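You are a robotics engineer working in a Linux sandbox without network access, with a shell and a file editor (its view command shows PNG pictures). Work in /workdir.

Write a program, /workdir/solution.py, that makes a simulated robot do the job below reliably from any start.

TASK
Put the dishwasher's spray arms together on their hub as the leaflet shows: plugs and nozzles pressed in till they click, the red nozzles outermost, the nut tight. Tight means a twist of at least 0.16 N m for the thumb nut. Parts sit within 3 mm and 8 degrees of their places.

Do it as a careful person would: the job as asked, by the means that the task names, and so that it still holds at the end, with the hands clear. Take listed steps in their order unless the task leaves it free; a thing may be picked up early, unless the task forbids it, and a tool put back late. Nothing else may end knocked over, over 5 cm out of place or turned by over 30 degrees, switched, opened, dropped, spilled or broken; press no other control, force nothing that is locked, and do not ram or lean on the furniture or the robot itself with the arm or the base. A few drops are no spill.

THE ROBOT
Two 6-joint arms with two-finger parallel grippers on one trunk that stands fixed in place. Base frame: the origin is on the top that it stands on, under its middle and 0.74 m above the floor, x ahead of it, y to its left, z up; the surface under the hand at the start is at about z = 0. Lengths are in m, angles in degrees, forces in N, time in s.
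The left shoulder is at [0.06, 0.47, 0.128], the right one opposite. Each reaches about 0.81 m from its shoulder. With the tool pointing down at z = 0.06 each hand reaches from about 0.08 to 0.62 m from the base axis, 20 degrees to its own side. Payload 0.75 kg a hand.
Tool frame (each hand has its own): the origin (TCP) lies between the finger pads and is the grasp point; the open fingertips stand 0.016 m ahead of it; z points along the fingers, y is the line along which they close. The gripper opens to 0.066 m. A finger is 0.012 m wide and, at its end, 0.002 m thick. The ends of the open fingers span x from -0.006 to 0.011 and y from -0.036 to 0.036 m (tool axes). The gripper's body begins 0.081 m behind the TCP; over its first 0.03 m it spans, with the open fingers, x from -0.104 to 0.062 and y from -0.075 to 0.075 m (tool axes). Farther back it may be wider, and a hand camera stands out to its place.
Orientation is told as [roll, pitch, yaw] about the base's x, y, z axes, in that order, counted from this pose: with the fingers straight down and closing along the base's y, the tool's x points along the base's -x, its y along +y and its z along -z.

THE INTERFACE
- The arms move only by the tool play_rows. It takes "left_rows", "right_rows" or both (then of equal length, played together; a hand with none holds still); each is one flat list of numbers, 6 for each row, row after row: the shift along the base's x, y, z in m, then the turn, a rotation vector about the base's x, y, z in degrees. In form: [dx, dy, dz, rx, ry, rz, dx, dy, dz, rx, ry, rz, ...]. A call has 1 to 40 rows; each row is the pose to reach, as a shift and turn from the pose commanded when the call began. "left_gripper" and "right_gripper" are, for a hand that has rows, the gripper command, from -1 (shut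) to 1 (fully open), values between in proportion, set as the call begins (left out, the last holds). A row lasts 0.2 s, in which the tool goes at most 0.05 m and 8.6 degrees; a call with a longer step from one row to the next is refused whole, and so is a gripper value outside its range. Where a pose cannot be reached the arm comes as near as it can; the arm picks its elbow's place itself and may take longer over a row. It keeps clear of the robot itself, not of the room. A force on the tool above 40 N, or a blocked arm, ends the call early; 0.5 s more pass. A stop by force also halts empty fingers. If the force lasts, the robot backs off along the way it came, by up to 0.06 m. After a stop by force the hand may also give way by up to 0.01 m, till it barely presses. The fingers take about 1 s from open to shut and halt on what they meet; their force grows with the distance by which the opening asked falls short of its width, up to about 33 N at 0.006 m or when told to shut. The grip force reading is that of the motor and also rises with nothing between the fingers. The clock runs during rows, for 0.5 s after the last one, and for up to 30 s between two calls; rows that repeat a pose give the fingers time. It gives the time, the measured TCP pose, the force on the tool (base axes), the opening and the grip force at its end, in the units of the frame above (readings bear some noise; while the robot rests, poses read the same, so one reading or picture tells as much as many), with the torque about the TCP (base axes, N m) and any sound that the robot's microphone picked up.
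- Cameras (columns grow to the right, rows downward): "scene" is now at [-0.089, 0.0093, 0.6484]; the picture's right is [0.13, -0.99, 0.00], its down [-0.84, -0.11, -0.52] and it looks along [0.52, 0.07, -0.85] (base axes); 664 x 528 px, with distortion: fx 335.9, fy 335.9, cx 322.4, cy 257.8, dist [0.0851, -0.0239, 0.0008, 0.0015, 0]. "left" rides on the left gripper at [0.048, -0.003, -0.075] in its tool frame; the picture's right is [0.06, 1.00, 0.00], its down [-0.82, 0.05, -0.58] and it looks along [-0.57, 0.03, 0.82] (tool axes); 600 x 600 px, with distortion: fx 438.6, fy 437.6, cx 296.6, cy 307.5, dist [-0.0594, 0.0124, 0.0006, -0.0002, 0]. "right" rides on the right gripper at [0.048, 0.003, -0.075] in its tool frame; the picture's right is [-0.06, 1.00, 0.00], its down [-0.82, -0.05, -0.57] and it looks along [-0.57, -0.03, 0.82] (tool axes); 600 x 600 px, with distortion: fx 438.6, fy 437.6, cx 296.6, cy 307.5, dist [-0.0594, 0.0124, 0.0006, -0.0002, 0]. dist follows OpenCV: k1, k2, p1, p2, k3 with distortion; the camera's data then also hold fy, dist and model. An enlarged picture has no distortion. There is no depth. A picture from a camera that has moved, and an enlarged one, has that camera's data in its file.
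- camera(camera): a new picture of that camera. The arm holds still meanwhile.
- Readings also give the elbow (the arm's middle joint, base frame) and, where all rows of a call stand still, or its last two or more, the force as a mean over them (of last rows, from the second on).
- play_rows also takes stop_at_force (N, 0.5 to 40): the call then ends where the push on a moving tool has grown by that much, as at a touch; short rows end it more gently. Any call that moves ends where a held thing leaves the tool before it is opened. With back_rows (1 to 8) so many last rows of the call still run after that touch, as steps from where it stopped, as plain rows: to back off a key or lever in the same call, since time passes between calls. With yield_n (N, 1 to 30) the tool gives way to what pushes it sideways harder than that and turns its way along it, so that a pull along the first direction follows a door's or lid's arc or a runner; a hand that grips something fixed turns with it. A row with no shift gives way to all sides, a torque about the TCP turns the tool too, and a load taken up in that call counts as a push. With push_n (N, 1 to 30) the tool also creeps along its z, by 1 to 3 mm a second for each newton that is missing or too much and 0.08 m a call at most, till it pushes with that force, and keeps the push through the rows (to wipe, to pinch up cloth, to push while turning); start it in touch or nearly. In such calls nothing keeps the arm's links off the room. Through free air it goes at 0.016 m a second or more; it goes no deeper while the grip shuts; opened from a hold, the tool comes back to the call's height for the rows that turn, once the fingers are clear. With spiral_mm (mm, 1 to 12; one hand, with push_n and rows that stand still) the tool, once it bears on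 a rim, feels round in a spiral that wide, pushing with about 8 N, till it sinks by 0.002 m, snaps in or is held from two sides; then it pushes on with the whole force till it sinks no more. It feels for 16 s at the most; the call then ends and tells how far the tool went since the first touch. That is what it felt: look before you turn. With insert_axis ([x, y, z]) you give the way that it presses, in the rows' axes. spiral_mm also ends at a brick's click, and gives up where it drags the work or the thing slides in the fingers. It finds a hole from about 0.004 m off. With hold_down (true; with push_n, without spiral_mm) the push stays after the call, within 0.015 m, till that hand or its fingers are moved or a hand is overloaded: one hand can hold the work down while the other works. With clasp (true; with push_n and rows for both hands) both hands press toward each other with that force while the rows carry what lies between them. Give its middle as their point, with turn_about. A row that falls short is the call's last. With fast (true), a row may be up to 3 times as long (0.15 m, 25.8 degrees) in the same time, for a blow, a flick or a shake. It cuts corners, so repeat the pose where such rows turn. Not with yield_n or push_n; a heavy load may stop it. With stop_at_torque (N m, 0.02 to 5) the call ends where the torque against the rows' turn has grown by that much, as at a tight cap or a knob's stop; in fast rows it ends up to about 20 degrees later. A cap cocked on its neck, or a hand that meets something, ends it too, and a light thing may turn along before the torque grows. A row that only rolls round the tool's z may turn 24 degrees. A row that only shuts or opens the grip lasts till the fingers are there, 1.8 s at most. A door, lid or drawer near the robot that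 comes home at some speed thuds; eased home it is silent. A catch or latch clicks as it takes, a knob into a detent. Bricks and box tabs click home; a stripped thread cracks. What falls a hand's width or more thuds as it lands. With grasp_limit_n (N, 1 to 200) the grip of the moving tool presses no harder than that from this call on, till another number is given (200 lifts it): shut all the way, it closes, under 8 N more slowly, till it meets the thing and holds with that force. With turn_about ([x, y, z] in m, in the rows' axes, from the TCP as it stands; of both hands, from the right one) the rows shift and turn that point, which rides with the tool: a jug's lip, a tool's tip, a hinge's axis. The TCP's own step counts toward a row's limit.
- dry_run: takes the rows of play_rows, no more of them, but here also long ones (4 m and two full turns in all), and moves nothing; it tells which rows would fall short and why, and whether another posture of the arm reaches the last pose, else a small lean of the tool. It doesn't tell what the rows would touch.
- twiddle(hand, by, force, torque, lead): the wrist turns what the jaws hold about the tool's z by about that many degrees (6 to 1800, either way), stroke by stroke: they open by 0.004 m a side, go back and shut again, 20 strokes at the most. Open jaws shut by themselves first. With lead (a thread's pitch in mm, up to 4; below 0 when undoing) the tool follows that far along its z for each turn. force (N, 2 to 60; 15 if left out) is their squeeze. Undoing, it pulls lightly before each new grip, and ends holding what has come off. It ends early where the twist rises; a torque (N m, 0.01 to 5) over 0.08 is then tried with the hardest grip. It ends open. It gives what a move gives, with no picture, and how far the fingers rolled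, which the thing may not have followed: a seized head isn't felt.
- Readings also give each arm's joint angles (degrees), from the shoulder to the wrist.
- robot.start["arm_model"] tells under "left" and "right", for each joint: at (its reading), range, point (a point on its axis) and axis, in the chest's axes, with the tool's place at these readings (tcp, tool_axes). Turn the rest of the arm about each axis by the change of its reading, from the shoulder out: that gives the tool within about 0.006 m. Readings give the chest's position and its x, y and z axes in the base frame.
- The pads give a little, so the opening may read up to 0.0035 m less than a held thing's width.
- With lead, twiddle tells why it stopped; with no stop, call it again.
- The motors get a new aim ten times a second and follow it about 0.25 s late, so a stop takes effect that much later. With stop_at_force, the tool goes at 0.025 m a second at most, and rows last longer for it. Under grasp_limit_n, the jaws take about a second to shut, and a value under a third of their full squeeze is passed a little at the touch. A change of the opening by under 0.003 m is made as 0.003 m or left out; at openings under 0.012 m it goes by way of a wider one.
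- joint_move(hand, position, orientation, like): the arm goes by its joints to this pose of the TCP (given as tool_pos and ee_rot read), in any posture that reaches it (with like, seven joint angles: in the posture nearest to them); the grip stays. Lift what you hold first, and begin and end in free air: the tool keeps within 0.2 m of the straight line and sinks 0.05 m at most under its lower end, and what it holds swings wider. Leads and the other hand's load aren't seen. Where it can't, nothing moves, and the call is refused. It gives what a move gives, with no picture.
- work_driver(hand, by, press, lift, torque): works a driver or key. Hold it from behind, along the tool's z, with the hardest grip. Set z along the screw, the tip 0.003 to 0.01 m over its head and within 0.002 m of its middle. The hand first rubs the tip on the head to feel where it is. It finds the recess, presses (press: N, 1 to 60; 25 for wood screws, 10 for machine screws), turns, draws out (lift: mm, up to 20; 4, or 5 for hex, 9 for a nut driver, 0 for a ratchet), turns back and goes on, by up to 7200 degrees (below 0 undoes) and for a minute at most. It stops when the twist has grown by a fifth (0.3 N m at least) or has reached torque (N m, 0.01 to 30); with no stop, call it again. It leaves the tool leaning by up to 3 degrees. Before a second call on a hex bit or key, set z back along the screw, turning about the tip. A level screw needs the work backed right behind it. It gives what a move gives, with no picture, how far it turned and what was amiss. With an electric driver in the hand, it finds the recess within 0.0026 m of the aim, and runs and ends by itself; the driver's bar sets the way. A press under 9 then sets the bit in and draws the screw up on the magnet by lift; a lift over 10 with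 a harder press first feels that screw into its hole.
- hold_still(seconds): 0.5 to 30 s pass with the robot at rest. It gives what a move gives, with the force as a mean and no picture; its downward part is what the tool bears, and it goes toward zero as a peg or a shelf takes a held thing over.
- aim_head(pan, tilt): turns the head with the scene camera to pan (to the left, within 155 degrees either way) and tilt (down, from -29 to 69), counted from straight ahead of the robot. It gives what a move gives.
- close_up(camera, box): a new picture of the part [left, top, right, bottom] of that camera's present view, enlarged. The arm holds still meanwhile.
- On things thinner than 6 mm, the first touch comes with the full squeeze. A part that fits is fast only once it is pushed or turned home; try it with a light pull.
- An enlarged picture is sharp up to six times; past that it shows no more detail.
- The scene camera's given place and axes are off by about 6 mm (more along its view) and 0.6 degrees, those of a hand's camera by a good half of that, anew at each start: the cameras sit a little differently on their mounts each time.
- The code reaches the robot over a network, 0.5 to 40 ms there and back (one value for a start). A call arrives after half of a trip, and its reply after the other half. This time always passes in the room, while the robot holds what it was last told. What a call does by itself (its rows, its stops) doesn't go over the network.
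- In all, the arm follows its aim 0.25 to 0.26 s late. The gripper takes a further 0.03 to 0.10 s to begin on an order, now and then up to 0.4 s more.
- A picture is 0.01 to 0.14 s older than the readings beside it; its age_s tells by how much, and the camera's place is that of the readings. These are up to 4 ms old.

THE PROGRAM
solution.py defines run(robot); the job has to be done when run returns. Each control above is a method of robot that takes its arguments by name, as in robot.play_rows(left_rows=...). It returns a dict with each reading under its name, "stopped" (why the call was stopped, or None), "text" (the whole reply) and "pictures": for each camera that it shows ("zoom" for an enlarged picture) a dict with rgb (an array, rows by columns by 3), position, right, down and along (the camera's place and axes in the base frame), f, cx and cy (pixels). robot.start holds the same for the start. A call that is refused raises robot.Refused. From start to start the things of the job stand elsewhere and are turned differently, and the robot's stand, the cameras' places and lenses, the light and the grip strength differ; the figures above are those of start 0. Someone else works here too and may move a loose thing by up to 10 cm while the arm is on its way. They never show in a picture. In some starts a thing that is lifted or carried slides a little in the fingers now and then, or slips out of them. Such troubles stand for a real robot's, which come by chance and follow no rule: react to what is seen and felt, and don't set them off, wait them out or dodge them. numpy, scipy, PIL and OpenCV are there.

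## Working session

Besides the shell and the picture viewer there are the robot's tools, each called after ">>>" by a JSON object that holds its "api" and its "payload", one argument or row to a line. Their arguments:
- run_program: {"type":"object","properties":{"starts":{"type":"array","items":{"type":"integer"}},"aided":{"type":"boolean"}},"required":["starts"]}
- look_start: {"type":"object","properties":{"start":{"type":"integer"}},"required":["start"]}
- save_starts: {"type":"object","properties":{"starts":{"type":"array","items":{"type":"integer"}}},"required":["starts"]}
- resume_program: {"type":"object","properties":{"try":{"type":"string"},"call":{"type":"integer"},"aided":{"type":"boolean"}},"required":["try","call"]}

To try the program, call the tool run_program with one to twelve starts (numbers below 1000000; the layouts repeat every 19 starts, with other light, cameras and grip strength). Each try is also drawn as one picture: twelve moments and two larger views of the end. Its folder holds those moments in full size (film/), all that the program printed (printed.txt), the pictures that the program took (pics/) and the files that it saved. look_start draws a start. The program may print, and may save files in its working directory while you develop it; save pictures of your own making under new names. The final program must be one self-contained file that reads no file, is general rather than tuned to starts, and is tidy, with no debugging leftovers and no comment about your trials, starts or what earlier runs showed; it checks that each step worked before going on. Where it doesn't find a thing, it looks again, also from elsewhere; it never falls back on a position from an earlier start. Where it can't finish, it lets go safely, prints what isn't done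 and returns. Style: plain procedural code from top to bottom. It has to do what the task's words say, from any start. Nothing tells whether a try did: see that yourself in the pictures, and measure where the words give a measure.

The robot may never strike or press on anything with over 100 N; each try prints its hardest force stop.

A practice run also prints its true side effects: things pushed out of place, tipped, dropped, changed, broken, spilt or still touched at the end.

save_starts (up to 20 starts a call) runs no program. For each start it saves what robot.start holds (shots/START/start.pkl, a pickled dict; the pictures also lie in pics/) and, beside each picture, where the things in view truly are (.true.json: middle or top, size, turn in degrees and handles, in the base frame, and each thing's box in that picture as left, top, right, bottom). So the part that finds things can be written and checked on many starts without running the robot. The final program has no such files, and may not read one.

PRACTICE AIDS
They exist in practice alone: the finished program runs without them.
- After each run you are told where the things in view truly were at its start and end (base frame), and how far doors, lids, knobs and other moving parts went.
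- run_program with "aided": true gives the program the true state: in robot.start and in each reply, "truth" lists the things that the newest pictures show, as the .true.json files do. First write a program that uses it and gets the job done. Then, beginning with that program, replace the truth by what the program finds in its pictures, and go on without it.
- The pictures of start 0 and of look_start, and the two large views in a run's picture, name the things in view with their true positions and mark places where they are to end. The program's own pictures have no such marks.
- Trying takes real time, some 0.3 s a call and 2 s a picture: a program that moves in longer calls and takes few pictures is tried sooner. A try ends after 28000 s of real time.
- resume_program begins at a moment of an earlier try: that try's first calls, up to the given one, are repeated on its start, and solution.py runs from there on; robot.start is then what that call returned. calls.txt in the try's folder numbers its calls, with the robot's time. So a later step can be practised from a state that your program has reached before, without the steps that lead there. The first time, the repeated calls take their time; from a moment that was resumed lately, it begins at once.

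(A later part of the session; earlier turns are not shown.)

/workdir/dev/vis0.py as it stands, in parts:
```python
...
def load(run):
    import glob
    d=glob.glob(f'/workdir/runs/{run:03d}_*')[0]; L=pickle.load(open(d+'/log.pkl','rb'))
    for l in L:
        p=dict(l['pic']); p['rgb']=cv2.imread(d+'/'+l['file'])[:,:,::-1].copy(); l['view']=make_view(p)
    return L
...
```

View /tmp/a.png

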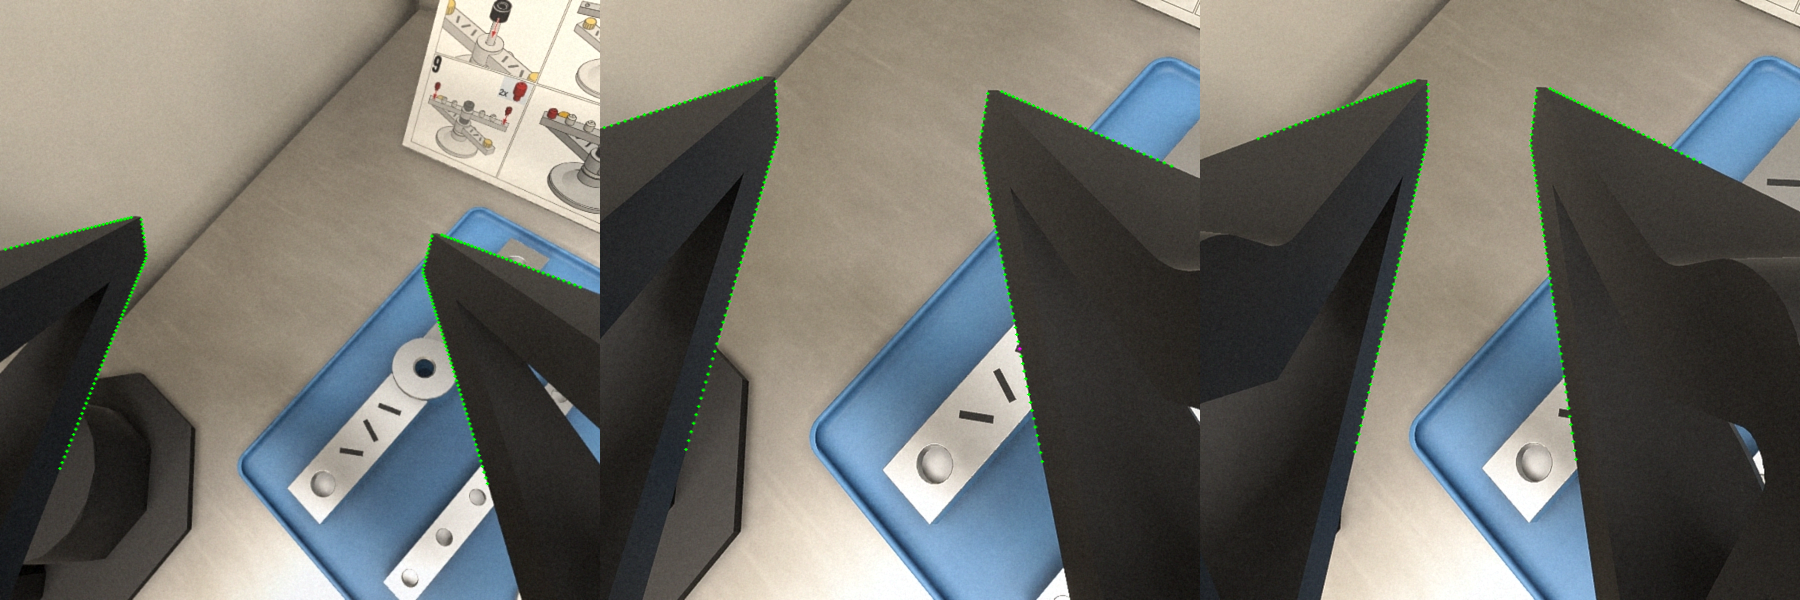

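```bash
cd /workdir; ls; ls dev runs; wc -l dev/*.py
```

```text
__pycache__
dev
pics
runs
shots
solution.py
start0
dev:
base0.py
e1.py
e2.py
e3.py
e4.py
e5.py
kin0.py
mk.sh
mont.py
plot.py
t1.py
t2.py
t3.py
t4.py
t5.pkl
t5.py
t6.py
t7.py
t8.py
vis0.py

runs:
002_start6
003_start6
004_start6
005_start6
006_start1
007_start1
008_start0
009_start0
   43 dev/base0.py
   30 dev/e1.py
   29 dev/e2.py
   12 dev/e3.py
   23 dev/e4.py
   16 dev/e5.py
   21 dev/kin0.py
   13 dev/mont.py
   12 dev/plot.py
   17 dev/t1.py
   32 dev/t2.py
    9 dev/t3.py
   19 dev/t4.py
   36 dev/t5.py
   14 dev/t6.py
   26 dev/t7.py
   29 dev/t8.py
  178 dev/vis0.py
  559 total
```

```bash
cd /workdir/dev; cat mk.sh; echo ------; cat base0.py; echo ------; cat kin0.py; echo ------; cat vis0.py
```

```text
#!/bin/bash
cd /workdir/dev; cat "$@" > ../solution.py; python3 -m py_compile ../solution.py
------
import numpy as np, time, pickle, cv2
from scipy.spatial.transform import Rotation as Rot
DOWN=np.diag([-1.,1.,-1.])
S={'cmd':{},'log':[]}
def rpy(a): return Rot.from_euler('xyz',a,degrees=True).as_matrix()@DOWN
def to_rpy(R): return Rot.from_matrix(R@DOWN).as_euler('xyz',degrees=True)
def note(r):
    if 'left_tool_pos' in r: S['r']=r
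    return r
def read(h): return np.array(S['r'][h+'_tool_pos']),rpy(S['r'][h+'_ee_rot'])
def begin(robot):
    S['robot']=robot; S['r']=robot.start
    for h in('left','right'): S['cmd'][h]=read(h)
def jmove(h,p,a):
    note(S['robot'].joint_move(hand=h,position=list(map(float,p)),orientation=list(map(float,a)))); S['cmd'][h]=(np.array(p,float),rpy(a))
def play(h,poses,grip=None,**kw):
    p0,R0=S['cmd'][h]; rows=[]
    for p,R in poses: rows+=list(p-p0)+list(Rot.from_matrix(R@R0.T).as_rotvec(degrees=True))
    a={h+'_rows':[float(x) for x in rows]}
    if grip is not None: a[h+'_gripper']=grip
    r=note(S['robot'].play_rows(**a,**kw)); S['cmd'][h]=poses[-1]
    if r['stopped']: print('STOP',r['stopped'])
    return r
def move(h,p,a,grip=None,step=0.04,**kw):
    R=rpy(a) if np.ndim(a)==1 else a; p=np.array(p,float)
    p0,R0=S['cmd'][h]; w=Rot.from_matrix(R@R0.T).as_rotvec()
    n=int(max(1,np.ceil(np.linalg.norm(p-p0)/step),np.ceil(np.degrees(np.linalg.norm(w))/8)))
    return play(h,[(p0+(p-p0)*k/n,Rot.from_rotvec(w*k/n).as_matrix()@R0) for k in range(1,n+1)],grip,**kw)
def keep(tag,cam,r):
    pic=dict(list(r['pictures'].values())[0]); rgb=pic.pop('rgb')
    name=f"s{len(S['log']):03d}_{tag}.png"
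    cv2.imwrite(name,rgb[:,:,::-1])
    S['log'].append(dict(tag=tag,cam=cam,file=name,pic=pic,r={k:v for k,v in S['r'].items() if k not in('pictures','text')},cmd=dict(S['cmd']),truth=r.get('truth')))
    pickle.dump(S['log'],open('log.pkl','wb'))
    pic=dict(pic); pic['rgb']=rgb
    return pic
def shot(tag,cam): return keep(tag,cam,S['robot'].camera(camera=cam))
def zoom(tag,cam,box): return keep(tag,cam,S['robot'].close_up(camera=cam,box=[int(round(b)) for b in box]))
def proj(pic,X):
    d=np.array(X)-pic['position']; z=d@pic['along']
    return np.array([pic['cx']+pic['f']*(d@pic['right'])/z,pic['cy']+pic['f']*(d@pic['down'])/z])
def truth(name):
    return [t for t in S['robot'].start['truth'] if t['name']==name]
------
JI=[0,1,3,4,5,6]
def chain(model,q,chest=np.array([0,0,0.128])):
    """tcp, tool axes, joint points and axes at the joint angles q (6, degrees)"""
    R=np.eye(3);t=np.zeros(3);pts=[];axs=[]
    for k,j in enumerate(JI):
        a=np.array(model['axis'][j]);a=a/np.linalg.norm(a);p=np.array(model['point'][j])
        pts.append(R@p+t+chest);axs.append(R@a)
        Q=Rot.from_rotvec(a*np.radians(q[k]-model['at'][j])).as_matrix()
        t=t+R@(p-Q@p);R=R@Q
    U,_,V=np.linalg.svd(np.array(model['tool_axes']).T)
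    return R@np.array(model['tcp'])+t+chest,R@U@V,np.array(pts),np.array(axs)
def jac(model,q):
    p,R,pts,axs=chain(model,q)
    return np.vstack([np.cross(axs,p-pts).T,axs.T])
def ik(model,p,R,q):
    q=np.array(q,float)
    for i in range(20):
        p0,R0,_,_=chain(model,q); e=np.r_[p-p0,Rot.from_matrix(R@R0.T).as_rotvec()]
        if abs(e).max()<1e-7: break
        d=np.degrees(np.linalg.solve(jac(model,q),e)); q+=d*min(1,20/abs(d).max())
    return q
------
import numpy as np, cv2, pickle
from scipy.spatial.transform import Rotation as Rot
MM=0.001
def pose(p=(0,0,0),R=None):
    T=np.eye(4); T[:3,3]=p
    if R is not None: T[:3,:3]=R
    return T
def rotv(w): return cv2.Rodrigues(np.asarray(w,float))[0]
def rotz(deg): return rotv([0,0,np.radians(deg)])
inv=np.linalg.inv
def apply(T,P): return np.asarray(P)@T[:3,:3].T+T[:3,3]
def make_view(pic):
    R=np.stack([pic['right'],pic['down'],pic['along']],1); U,_,V=np.linalg.svd(R)
    return dict(rgb=pic['rgb'],img=cv2.GaussianBlur(np.sqrt(pic['rgb'].astype(np.float32)+8)*16,(0,0),0.8),f=np.array([pic['f'],pic.get('fy',pic['f'])]),c=np.array([pic['cx'],pic['cy']]),dist=pic.get('dist'),T=pose(pic['position'],U@V))
def project(view,P):
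    z=np.maximum(P[:,2:],1e-3); q=P[:,:2]/z
    if view['dist'] is not None:
        k1,k2,p1,p2,_=view['dist']; x,y=q.T; r2=np.minimum(x*x+y*y,2.0); g=1+k1*r2+k2*r2*r2
        q=np.stack([x*g+2*p1*x*y+p2*(r2+2*x*x),y*g+p1*(r2+2*y*y)+2*p2*x*y],1)
    return q*view['f']+view['c']
def lathe(profile,rims=()):
    pr=np.array(profile,float)*MM
    return dict(circles=[(0,0,z,r) for r,z in pr if r>0]+[(0,0,z*MM,r*MM) for r,z in rims],lines=[],
      cones=[(a[1],a[0],b[1],b[0]) for a,b in zip(pr,pr[1:]) if b[1]>a[1]],hulls=[])
def box_hull(lo,hi):
    return np.array([[*(s*np.eye(3)[i]),-s*(hi[i] if s>0 else lo[i])] for i in range(3) for s in(1,-1)])
def outline(m,eye,counts=None,step=0.002):
    """points and tangents"""
    P,D,C=[],[],[]
    segs=list(m['lines'])
    d=np.hypot(eye[0],eye[1]); az=np.arctan2(eye[1],eye[0])
    for z0,r0,z1,r1 in m['cones']:
        c=(r0+(r1-r0)/(z1-z0)*(eye[2]-z0))/max(d,1e-9)
        for s in(1,-1):
            a=az+s*np.arccos(np.clip(c,-1,1)); u=np.array([np.cos(a),np.sin(a)])
            segs.append((np.r_[r0*u,z0],np.r_[r1*u,z1]) if abs(c)<0.98 else (np.r_[0,0,z0],np.r_[0,0,z1]))
    k=0
    for x,y,z,r in m['circles']:
        n=counts[k] if counts else int(np.clip(2*np.pi*r/step,12,120)); k+=1; C.append(n)
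        a=np.arange(n)*2*np.pi/n
        P.append(np.stack([x+r*np.cos(a),y+r*np.sin(a),np.full(n,z)],1)); D.append(np.stack([-np.sin(a),np.cos(a),0*a],1))
    for a,b in segs:
        a=np.asarray(a);b=np.asarray(b);L=np.linalg.norm(b-a); n=counts[k] if counts else max(1,int(L/step)); k+=1; C.append(n)
        P.append(a+((np.arange(n)+.5)/n)[:,None]*(b-a)); D.append(np.tile((b-a)/L,(n,1)))
    return np.vstack(P),np.vstack(D),C
def hidden(m,P,eye,grow=-0.00015):
    V=eye-P; out=np.zeros(len(P),bool); vz=np.where(abs(V[:,2])<1e-9,1e-9,V[:,2])
    for z0,r0,z1,r1 in m['cones']:
        ta=(z0-grow-P[:,2])/vz; tb=(z1+grow-P[:,2])/vz
        lo=np.maximum(np.minimum(ta,tb),0); hi=np.minimum(np.maximum(ta,tb),1)
        k=(r1-r0)/(z1-z0); ra=r0+grow*np.hypot(1,k)+k*(P[:,2]-z0); rb=k*V[:,2]
        A=V[:,0]**2+V[:,1]**2-rb**2; B=P[:,0]*V[:,0]+P[:,1]*V[:,1]-ra*rb; C=P[:,0]**2+P[:,1]**2-ra**2
        tm=np.clip(-B/np.where(abs(A)<1e-12,1e-12,A),lo,np.maximum(lo,hi))
        out|=(lo<hi)&(np.min([A*t*t+2*B*t+C for t in(lo,hi,tm)],0)<0)
    for H in m['hulls']:
        s=P@H[:,:3].T+H[:,3]-grow; v=V@H[:,:3].T; v=np.where(abs(v)<1e-12,1e-12,v); t=-s/v
        out|=np.maximum(np.where(v<0,t,0).max(1),0)<np.minimum(np.where(v>0,t,1).min(1),1)
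    return out
def edge_candidates(view,U,N,w,tang=2):
    s=np.arange(-w-2,w+3,dtype=np.float32); Tn=np.stack([-N[:,1],N[:,0]],1); prof=0
    for t in(-tang,-tang/2,0,tang/2,tang):
        Q=(U+t*Tn)[:,None,:]+s[None,:,None]*N[:,None,:]
        prof=prof+cv2.remap(view['img'],Q.astype(np.float32),None,cv2.INTER_LINEAR,borderMode=cv2.BORDER_REPLICATE)/5
    g=np.linalg.norm(prof[:,2:]-prof[:,:-2],axis=2)/2
    a,b,c=g[:,:-2],g[:,1:-1],g[:,2:]
    peak=(b>=a)&(b>c)&(b>2.0)
    off=s[2:-2]+np.clip((a-c)/np.minimum(2*(a-2*b+c),-1e-6),-.5,.5)
    return off,np.where(peak,b,0)
def fit(scene,x0,sig,widths=(20,10,5,3,2),step=0.002,mask=None,xprior=None):
    """scene(x) -> list of (view,[(model,T_cam_obj,use)])"""
    x=np.array(x0,float); xp=x.copy() if xprior is None else np.array(xprior,float); sig=np.array(sig,float)
    for w in widths:
      for rep in range(2):
        sc=scene(x); info=[]
        for view,items in sc:
            for m,T,use in items:
                if not use: continue
                P,D,C=outline(m,inv(T)[:3,3],step=step); Pc=apply(T,P); U=project(view,Pc); Tn=project(view,apply(T,P+1e-4*D))-U
                N=np.stack([Tn[:,1],-Tn[:,0]],1)/np.maximum(np.linalg.norm(Tn,axis=1),1e-9)[:,None]
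                h,wd=view['img'].shape[:2]; ok=(U>3).all(1)&(U[:,0]<wd-4)&(U[:,1]<h-4)&(Pc[:,2]>0.02)
                for m2,T2,use2 in items:
                    Ti=inv(T2); ok&=~hidden(m2,apply(Ti,Pc),Ti[:3,3],-0.00015 if use2 else 0.001)
                if mask is not None: ok&=mask(view,U)
                info.append([C,ok,U[ok],N[ok],*(edge_candidates(view,U[ok],N[ok],int(np.ceil(w))) if ok.any() else (np.zeros((0,2*int(np.ceil(w))+1)),)*2),view])
        def offsets(x):
            out=[];k=0
            for view,items in scene(x):
                for m,T,use in items:
                    if not use: continue
                    C,ok,U,N=info[k][:4];k+=1
                    out.append(((project(view,apply(T,outline(m,inv(T)[:3,3],C)[0][ok]))-U)*N).sum(1))
            return np.concatenate(out)
        J=np.stack([offsets(x+1e-5*e)/1e-5 for e in np.eye(len(x))],1)
        off=np.vstack([i[4] for i in info]); st=np.vstack([i[5] for i in info]); st=np.minimum(st,25)**0.7
        dx=np.zeros(len(x)); s=w/2
        for it in range(6):
            cur=J@dx; e=off-cur[:,None]; sc_=st*np.exp(-.5*(e/max(s,0.7))**2); j=sc_.argmax(1); r=np.arange(len(j))
            wt=sc_[r,j]/25**0.7/max(s,0.7)**2
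            Hm=J.T@(J*wt[:,None])+np.diag(1/sig**2)
            dx=np.linalg.solve(Hm,J.T@(wt*off[r,j])+(xp-x)/sig**2); s*=0.9
        x=x+dx
    res=off[r,j]-J@dx; good=(st[r,j]>0)&(abs(res)<1.2)
    return dict(x=x,cov=inv(Hm),share=good.mean(),n=len(good),rms=np.sqrt(np.mean(res[good]**2)),info=info,good=good)
def draw(res,scale=1):
    out={};k=0
    for C,ok,U,N,_,_,view in res['info']:
        im=out.setdefault(id(view),cv2.resize(view['rgb'][:,:,::-1],None,fx=scale,fy=scale,interpolation=cv2.INTER_CUBIC))
        for u in U:
            cv2.circle(im,tuple(int(v) for v in np.round(((u+.5)*scale-.5)*16)),16,(0,255,0) if res['good'][k] else (255,0,255),-1,cv2.LINE_AA,4);k+=1
    return list(out.values())
def load(run):
    import glob
    d=glob.glob(f'/workdir/runs/{run:03d}_*')[0]; L=pickle.load(open(d+'/log.pkl','rb'))
    for l in L:
        p=dict(l['pic']); p['rgb']=cv2.imread(d+'/'+l['file'])[:,:,::-1].copy(); l['view']=make_view(p)
    return L
def nudge(T,x,about=None):
    """shift and turn (world axes) about a point"""
    c=T[:3,3] if about is None else about; R=rotv(x[3:6])
    return pose(R@(T[:3,3]-c)+c+x[:3],R@T[:3,:3])
def ray_plane(view,u,z,T=None):
    T=view['T'] if T is None else T
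    q=(np.atleast_2d(u)-view['c'])/view['f']
    if view['dist'] is not None:
        q=cv2.undistortPoints(q[:,None].astype(float),np.eye(3),np.asarray(view['dist']))[:,0]
    d=np.c_[q,np.ones(len(q))]@T[:3,:3].T
    return T[:3,3]+d*((z-T[2,3])/d[:,2])[:,None]
def visible_outline(view,items,step=0.003):
    Us,Ns=[],[]
    for m,T,use in items:
        if not use: continue
        P,D,C=outline(m,inv(T)[:3,3],step=step); Pc=apply(T,P); U=project(view,Pc); Tn=project(view,apply(T,P+1e-4*D))-U
        N=np.stack([Tn[:,1],-Tn[:,0]],1)/np.maximum(np.linalg.norm(Tn,axis=1),1e-9)[:,None]
        ok=(Pc[:,2]>0.02)&(abs(Pc[:,:2])<1.3*Pc[:,2:]).all(1)
        for m2,T2,use2 in items:
            Ti=inv(T2); ok&=~hidden(m2,apply(Ti,Pc),Ti[:3,3],-0.00015)
        Us.append(U[ok]);Ns.append(N[ok])
    return np.vstack(Us),np.vstack(Ns)
def edge_maps(view,shrink):
    key=('maps',shrink)
    if key not in view:
        im=cv2.resize(view['img'],None,fx=1/shrink,fy=1/shrink,interpolation=cv2.INTER_AREA)
        gx=cv2.Sobel(im,cv2.CV_32F,1,0)/8; gy=cv2.Sobel(im,cv2.CV_32F,0,1)/8
        a,b,c=(gx*gx).sum(2),(gx*gy).sum(2),(gy*gy).sum(2)
        mag=np.sqrt(a+c); ang=.5*np.arctan2(2*b,a-c); w=mag*mag/(mag*mag+25)
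        view[key]=np.stack([cv2.GaussianBlur(w*(np.cos(ang-k*np.pi/8)**6-0.2),(0,0),0.8) for k in range(8)]).astype(np.float32)
    return view[key]
def slide(view,U,N,reach,shrink=2):
    M=edge_maps(view,shrink); r=int(reach/shrink); h,w=M.shape[1:]
    Q=np.round((U+.5)/shrink-.5).astype(int); ok=(Q>-r).all(1)&(Q[:,0]<w+r)&(Q[:,1]<h+r)
    M=np.pad(M,((0,0),(2*r,2*r),(2*r,2*r))); K=np.round(np.arctan2(N[:,1],N[:,0])/(np.pi/8)).astype(int)%8
    acc=np.zeros((2*r+1,2*r+1),np.float32)
    for (x,y),k in zip(Q[ok]+r,K[ok]): acc+=M[k,y:y+2*r+1,x:x+2*r+1]
    j,i=np.unravel_index(acc.argmax(),acc.shape)
    return acc.max(),np.array([i-r,j-r])*shrink
def coarse_cam(view,objs,Tc,reach=70,rolls=(-4,-2,0,2,4),dz=(-.012,-.006,0,.006,.012),shrink=3):
    """turn the camera so that the objects match"""
    for rep,(rl,dd,rc) in enumerate([(rolls,dz,reach),((-1,0,1),(-.003,0,.003),12)]):
        best=(-1e9,)
        for a in rl:
            for d in dd:
                T=Tc@pose([0,0,d],rotz(a)); U,N=visible_outline(view,[(m,inv(T)@To,u) for m,To,u in objs]); s,sh=slide(view,U,N,rc,shrink)
                if s>best[0]: best=(s,sh,T,U)
        s,sh,T,U=best; U=U[(U>0).all(1)&(U<600).all(1)]
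        a=np.c_[(U-view['c'])/view['f'],np.ones(len(U))]; b=np.c_[(U+sh-view['c'])/view['f'],np.ones(len(U))]
        a/=np.linalg.norm(a,axis=1)[:,None];b/=np.linalg.norm(b,axis=1)[:,None]
        Tc=T@pose(R=Rot.align_vectors(a,b)[0].as_matrix())
    return Tc
def bar(L,W,z0,z1,Rb,H,rc,holes,rh,slots=(),sl=18,sw=4):
    m=dict(circles=[(0,0,H*MM,Rb*MM),(0,0,H*MM,rc*MM)]+[(s*h*MM,0,z1*MM,rh*MM) for h in holes for s in(1,-1)],cones=[],hulls=[box_hull(np.array([-L/2,-W/2,z0])*MM,np.array([L/2,W/2,z1])*MM)],lines=[])
    m['cones']=[(0,Rb*MM,H*MM,Rb*MM)]
    def quad(c): 
        c=np.array(c)*MM; m['lines']+=[(c[i],c[(i+1)%4]) for i in range(4)]
    quad([[L/2,W/2,z1],[-L/2,W/2,z1],[-L/2,-W/2,z1],[L/2,-W/2,z1]])
    for x,a in slots:
        for s in(1,-1):
            quad(np.array([[sw/2,sl/2,0],[-sw/2,sl/2,0],[-sw/2,-sl/2,0],[sw/2,-sl/2,0]])@rotz(a).T+[s*x,0,z1])
    return m
```

View /workdir/start0/pics/000_scene.png

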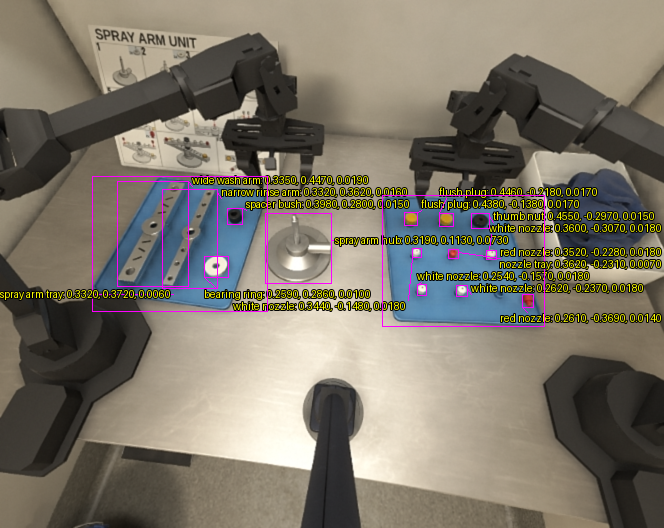

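```bash
cd /workdir; ls runs/004_start6 runs/005_start6 shots/0; cat dev/t5.py; echo -----; cat dev/t6.py; echo ----; cat dev/t7.py; echo ----; cat dev/t8.py; cat dev/mont.py
```

```text
runs/004_start6:
calls.txt
film
film.png
log.pkl
pics
printed.txt
s000_wide.png
s001_wide_z.png
s002_wide_c.png
s003_wide_c_z.png
s004_wide_e.png
s005_wide_e_z.png
s006_wide_s.png
s007_wide_s_z.png
s008_narrow_c.png
s009_narrow_c_z.png
s010_narrow_e.png
s011_narrow_e_z.png
s012_ring.png
s013_ring_z.png
s014_spacer.png
s015_spacer_z.png
s016_hub.png
s017_hub_z.png
s018_tray.png
s019_plug.png
s020_plug_z.png
s021_nut.png
s022_nut_z.png
s023_white.png
s024_white_z.png
s025_red.png
s026_red_z.png
s027_lying.png
s028_lying_z.png
s029_hubside.png
s030_hubside_z.png
s031_hubtop.png
s032_hubtop_z.png
solution.py

runs/005_start6:
calls.txt
film
film.png
log.pkl
model.pkl
pics
printed.txt
s000_f.png
s001_j0_1.png
s002_j0_-1.png
s003_j1_1.png
s004_j1_-1.png
s005_j2_1.png
s006_j2_-1.png
s007_j3_1.png
s008_j3_-1.png
s009_j4_1.png
s010_j4_-1.png
s011_j5_1.png
s012_j5_-1.png
s013_r.png
s014_r.png
s015_r.png
s016_r.png
s017_r.png
s018_r.png
s019_r.png
s020_r.png
s021_r.png
s022_r.png
s023_r.png
s024_r.png
s025_r.png
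s026_r.png
s027_r.png
s028_r.png
s029_r.png
s030_r.png
s031_r.png
s032_r.png
s033_r.png
s034_r.png
s035_r.png
s036_r.png
s037_r.png
s038_r.png
s039_r.png
s040_r.png
s041_r.png
s042_r.png
s043_h.png
s044_h.png
s045_h.png
s046_h.png
s047_h.png
s048_h.png
s049_h.png
s050_h.png
s051_h.png
s052_h.png
s053_h.png
s054_h.png
s055_h.png
s056_h.png
s057_g.png
s058_gz.png
s059_g.png
s060_gz.png
s061_g.png
s062_gz.png
s063_g.png
s064_gz.png
s065_g.png
s066_gz.png
s067_g.png
s068_gz.png
s069_scene.png
s070_sz.png
s071_sz.png
s072_sz.png
solution.py

shots/0:
pics
start.pkl
from vis0 import *
from mont import mont
import json
np.set_printoptions(precision=2,suppress=True,linewidth=180)
L=load(5);L4=load(4)
names='W z1 Rb rc hole rh zs Hw sw | Wn z1n Rbn rcn h1 h2 h3 rhn Hn | Rr rr Hr | nx ny nyaw rx ry'.replace('| ','').split()
d=np.array([35.7,21.5,24.6,8.7,118.1,9.4,21.9,27.7,4, 21.9,19,19.66,8.7,48,84,120,5.35,22., 24,8.5,9, -1,-1,0,0,0])
def objs(d):
    W=bar(280,d[0],5,d[1],d[2],d[7],d[3],[d[4]],d[5],[(42,20),(64,-20),(86,35)],14+d[8],d[8]); W['lines'][4:]=[(np.r_[a[:2],d[6]*MM],np.r_[b[:2],d[6]*MM]) for a,b in W['lines'][4:]]; W['hulls']=[]; N=bar(270,d[9],4,d[10],d[11],d[17],d[12],d[13:16],d[16])
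    for m in (W,N): m['cones']=[]; m['circles']=m['circles']
    W['hulls'].append(box_hull(np.array([-20,-20,0])*MM,np.array([20,20,27])*MM)); N['hulls'].append(box_hull(np.array([-17,-14,0])*MM,np.array([17,14,21.5])*MM))
    R=dict(circles=[(0,0,9*MM,d[18]*MM),(0,0,d[20]*MM,d[19]*MM)],lines=[],cones=[],hulls=[])
    return [(W,pose([.324,.293,.005],rotz(-4)),1),(N,pose([.319+d[21]*MM,.209+d[22]*MM,.005],rotz(-4+d[23])),1),(R,pose([.244+d[24]*MM,.135+d[25]*MM,.005]),1)]
def mask(v,U):
    m=v.setdefault('dk',cv2.dilate(cv2.morphologyEx((v['rgb'].max(2)<50).astype(np.uint8),cv2.MORPH_OPEN,np.ones((25,25))),np.ones((9,9))))
    return m[np.clip(U[:,1].astype(int),0,599),np.clip(U[:,0].astype(int),0,599)]==0
V=[[L[i]['view']] for i in range(1,43)]+[[L4[i]['view'],L4[i+1]['view']] for i in(0,2,4,6,8,10,12)]
Tc=[]
for vs in V:
    v=vs[0]; T=nudge(v['T'],np.r_[.005,.004,.002,np.radians([3,1.6,-1.2])]); T=coarse_cam(v,objs(d),T,reach=40,rolls=(-2,0,2),dz=(-.006,0,.006)); O=objs(d)
    r=fit(lambda x:[(v,[(m,inv(nudge(T,x))@To,u) for m,To,u in O])],np.zeros(6),[.01]*3+[.03]*3,widths=(8,5,3),mask=mask); Tc.append(nudge(T,r['x']))
n=len(d)
for it in range(3):
    Hs=np.eye(n)/0.003**2; g=np.zeros(n); sh=[]; keep=[]
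    for k,vs in enumerate(V):
        if 0<k<12 and it<2: continue
        sg=np.r_[[.0002]*n,[.01]*3,[.03]*3]
        def sc(x):
            O=objs(d+x[:n]*1000);Ti=inv(nudge(Tc[k],x[n:])); return [(v,[(m,Ti@To,u) for m,To,u in O]) for v in vs]
        r=fit(sc,np.zeros(n+6),sg,widths=(2.5,),mask=mask); sh.append(r['share']); keep.append((k,r))
        if r['share']>.6:
            I=inv(r['cov'][:n,:n]); Hs+=I-np.eye(n)/.0002**2; g+=I@r['x'][:n]
    dd=np.linalg.solve(Hs,g); d=d+dd*1000
    for k,r in keep: Tc[k]=nudge(Tc[k],r['x'][n:]+r['cov'][n:,:n]@inv(r['cov'][:n,:n])@(dd-r['x'][:n]))
    print(dict(zip(names,np.round(d,2).tolist()))); print(np.round(sh,2))
pickle.dump((Tc,d),open('t5.pkl','wb'))
-----
from vis0 import *
exec(open('kin0.py').read())
from base0 import rpy
from scipy.optimize import least_squares
np.set_printoptions(precision=2,suppress=True,linewidth=180)
L=load(5); M=pickle.load(open('/workdir/runs/005_start6/model.pkl','rb'))['left']; Tc,d=pickle.load(open('t5.pkl','rb'))
D=[]
for l,T in zip(L[1:43],Tc):
    r=l['r']; Tr=pose(r['left_tool_pos'],rpy(r['left_ee_rot'])); q=ik(M,Tr[:3,3],Tr[:3,:3],np.array(r['left_joint angles'])[JI])
    C=inv(Tr)@l['view']['T']; D.append((q,C,T,l['view']['T']))
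C0=pose(np.mean([x[1][:3,3] for x in D],0),Rot.from_matrix([x[1][:3,:3] for x in D]).mean().as_matrix()); print(C0[:3,3]*1000,np.round(C0[:3,:3],4).tolist())
for k,(q,C,T,Tv) in enumerate(D):
    Tt=T@inv(C0); Tr=Tv@inv(C0); qt=ik(M,Tt[:3,3],Tt[:3,:3],q); qr=ik(M,Tr[:3,3],Tr[:3,:3],q)
    print(L[k+1]['tag'],q.round(0),'dq',qt-qr,'dp',(Tt[:3,3]-Tr[:3,3])*1000,'dr',Rot.from_matrix(Tt[:3,:3]@Tr[:3,:3].T).as_rotvec(degrees=True))
----
exec(open('t6.py').read().split('for k,(q,C')[0])
D=D[10:]
def grav(q):
    p,R,pts,axs=chain(M,q)
    masses=[(0.8,pts[1]*.35+pts[2]*.65,2),(0.32,pts[2]*.45+pts[3]*.55,3),(0.41,pts[3]*.5+pts[4]*.5,4),(0.12,pts[4]*.6+pts[5]*.4,5),(0.7,pts[5]+R@[-.008,0,.0],6)]
    return np.array([sum(np.cross(c-pts[j],[0,0,-9.81*m])@axs[j] for m,c,k in masses if j<k) for j in range(6)])
G=np.array([grav(x[0]) for x in D]); QR=[ik(M,(x[3]@inv(C0))[:3,3],(x[3]@inv(C0))[:3,:3],x[0]) for x in D]
print(G.min(0),G.max(0))
def run(free,label):
    def res(z):
        x=np.zeros(30);x[free]=z; out=[]
        for (q,C,T,Tv),g,qr in zip(D,G,QR):
            p,R,_,_=chain(M,qr+x[:6]+x[6:12]*g+x[24:30]*(qr-[40,0,100,0,90,0])/57.3)
            Tp=pose(x[18:21]*MM,rotv(np.radians(x[21:24])))@pose(p,R)@pose(x[12:15]*MM,rotv(np.radians(x[15:18])))@C0
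            E=Tp@inv(T); c=np.array([.32,.25,.02])
            out.append(np.r_[(apply(E,c)-c)*1000,Rot.from_matrix(E[:3,:3]).as_rotvec(degrees=True)*3])
        return np.r_[np.ravel(out),z*0.02]
    s=least_squares(res,np.zeros(len(free)),loss='soft_l1',f_scale=.5); x=np.zeros(30);x[free]=s.x; r=s.fun[:-len(free)].reshape(-1,6)/[1,1,1,3,3,3]
    print(label,'rms',np.sqrt((r**2).mean(0)),'max',abs(r).max(0)); print('  dq',x[:6],'comp',x[6:12],'cam',x[12:18],'world',x[18:24],'gain',x[24:])
    return r
base=[0,1,2,3,4,5,12,13,14,15,16,17,18,19,20]
run(base,'offsets')
r=run(base+[7,8,9,10],'+comp')
run(base+[7,8,9,10,21,22],'+comp+tilt')
run(base+[7,8,9,10,24,25,26,27,28,29],'+comp+gain')
print(r)
----
from vis0 import *
from mont import mont
np.set_printoptions(precision=2,suppress=True,linewidth=180)
L=load(5)
C0=pose(np.array([48.17,-2.69,-74.22])*MM,np.array([[0.0599,-0.8167,-0.5739],[0.9982,0.0491,0.0343],[0.0002,-0.5749,0.8182]]))
C=pose(np.array([1.45,2.33,-0.05])*MM,rotv(np.radians([-.09,.23,-.02])))@C0
# hand-picked corners in the 1.5x close-ups (tip near, tip far; left finger, right finger)
def fm(d,w):
    xa,za,xb,zb,y0,xf,yf,xn,yn,t=d[:10]; lines=[]
    for s in(1,-1):
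        P=np.array([[xa,y0,za],[xb,y0,zb],[xf,yf,-30],[xa,y0+t,za],[xn,yn,-15]])*MM; P[:,1]=s*(P[:,1]+w/2)
        lines+=[(P[0],P[1]),(P[1],P[2]),(P[3],P[4])]
    return dict(circles=[],lines=lines,cones=[],hulls=[])
from scipy.optimize import least_squares
obs={58:[(66,71),(74,128),(493,97),(479,151)],62:[(175,77),(178,134),(388,91),(380,146)],64:[(227,81),(227,137),(337,88),(331,143)],66:[(263,82),(262,138),(301,86),(297,142)]}
def res(d):
    o=[]
    for i,uv in obs.items():
        w=L[i]['r']['left_width']; P=np.array([[d[0],-w*500-d[4],d[1]],[d[2],-w*500-d[4],d[3]],[d[0],w*500+d[4],d[1]],[d[2],w*500+d[4],d[3]]])*MM
        o.append(project(L[i]['view'],apply(inv(C),P))-uv)
    return np.ravel(o)
s=least_squares(res,[6,16,-6,16,0]); print(s.x,abs(s.fun).max())
d=np.r_[s.x,-13,1.5,11,20,1.5]
ids=range(57,67)
for it in range(2):
    def sc(x): return [(L[i]['view'],[(fm(d+x[:10]*1000,L[i]['r']['left_width']+x[16+(i-57)//2]),inv(nudge(C,x[10:16])),1)]) for i in ids]
    r=fit(sc,np.zeros(21),[.003]*10+[1e-6,.001,1e-6,.003,1e-6,.003]+[.0001]*5,widths=(40,20,10,5,3) if it==0 else (5,3,2),step=.001)
    d=d+r['x'][:10]*1000; print(d,r['x'][10:]*1000,r['share'],r['rms'])
mont([draw(r)[i] for i in(0,5,7)],3,600)
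import sys,glob,cv2,numpy as np,os
def mont(files,cols=3,size=600,out='/tmp/a.png',label=True):
    ims=[]
    for f in files:
        im=cv2.imread(f) if isinstance(f,str) else f
        s=size/max(im.shape[:2]); im=cv2.resize(im,None,fx=s,fy=s,interpolation=cv2.INTER_AREA if s<1 else cv2.INTER_CUBIC)
        c=np.zeros((size,size,3),np.uint8); c[:im.shape[0],:im.shape[1]]=im[:size,:size]
        if label and isinstance(f,str): cv2.putText(c,os.path.basename(f)[:-4],(4,size-6),0,0.5,(0,255,255),1)
        ims.append(c)
    while len(ims)%cols: ims.append(np.zeros_like(ims[0]))
    cv2.imwrite(out,np.vstack([np.hstack(ims[i:i+cols]) for i in range(0,len(ims),cols)]))
if __name__=='__main__':
    mont(sys.argv[4:],int(sys.argv[2]),int(sys.argv[3]),sys.argv[1])
```

```bash
cd /workdir/dev; R=../runs/004_start6; python3 mont.py /tmp/a.png 4 450 $R/s013_ring_z.png $R/s015_spacer_z.png $R/s017_hub_z.png $R/s018_tray.png $R/s020_plug_z.png $R/s022_nut_z.png $R/s024_white_z.png $R/s026_red_z.png $R/s027_lying.png $R/s028_lying_z.png $R/s030_hubside_z.png $R/s032_hubtop_z.png; cat e2.py; ls ../runs/005_start6/s07*; python3 - <<E
import json
for t in json.load(open('/workdir/shots/6/pics/000_scene.true.json')): print(t)
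E
```

```text
def run(robot):
    begin(robot); M=robot.start['arm_model']['left']; pickle.dump(robot.start['arm_model'],open('model.pkl','wb'))
    rng=np.random.default_rng(1); h='left'
    c=np.mean([truth('wide wash arm')[0]['centre'],truth('narrow rinse arm')[0]['centre']],0)
    def joints(): return np.array(S['r'][h+'_joint angles'])[JI]
    jmove('left',[0.35,0.35,0.25],[0,0,0]); shot('f',h)
    def aim(X,a,d):
        R=rpy(a); v=R@np.array([-0.42,0,0.9]); return X-v*d-R@np.array([0.048,0,-0.075]),R
    p,R=aim(c,[0,10,-20],0.27); move(h,p,R); q0=ik(M,p,R,joints())
    for j in range(6):
        for s in(1,-1):
            q=q0.copy();q[j]+=5*s; pp,RR,_,_=chain(M,q); move(h,pp,RR)
            play(h,[chain(M,q0+(q-q0)*f)[:2] for f in(.6,.3,.1,0,0)]); shot(f'j{j}_{s}',h)
    for k in range(30):
        a=[rng.uniform(-25,25),rng.uniform(-20,25),0]; R=Rot.from_euler('z',rng.uniform(-110,110),degrees=True).as_matrix()@rpy(a)
        p,R=aim(c+[rng.uniform(-.03,.03),rng.uniform(-.03,.03),0],to_rpy(R),rng.uniform(.22,.3)); 
        move(h,p,R,grip=rng.choice([1,1,1,-1,0])*1.0); note(robot.hold_still(seconds=0.5)); shot('r',h)
    move(h,[0.33,0.2,0.25],[0,0,0],grip=1)
    c=np.array(truth('spray arm hub')[0]['centre']);c[2]=0.04
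    for k in range(14):
        a=[rng.uniform(-20,20),rng.uniform(-20,15),0]; R=Rot.from_euler('z',rng.uniform(-130,20),degrees=True).as_matrix()@rpy(a)
        p,R=aim(c+[rng.uniform(-.02,.02),rng.uniform(-.02,.02),0],to_rpy(R),rng.uniform(.27,.3)); 
        move(h,p,R); note(robot.hold_still(seconds=0.5)); shot('h',h)
    move(h,[0.3,0.3,0.25],[0,0,0])
    for g in (1,.5,0,-.5,-.8,-1):
        play(h,[S['cmd'][h]]*3,grip=g); shot('g',h); zoom('gz',h,[100,170,500,570])
    pic=shot('scene','scene')
    for X in ([.27,-.067,.05],[.32,.25,.02],[.35,-.372,.02]):
        u=proj(pic,X);zoom('sz','scene',[u[0]-75,u[1]-65,u[0]+75,u[1]+65])
../runs/005_start6/s070_sz.png
../runs/005_start6/s071_sz.png
../runs/005_start6/s072_sz.png
time_s
things
```

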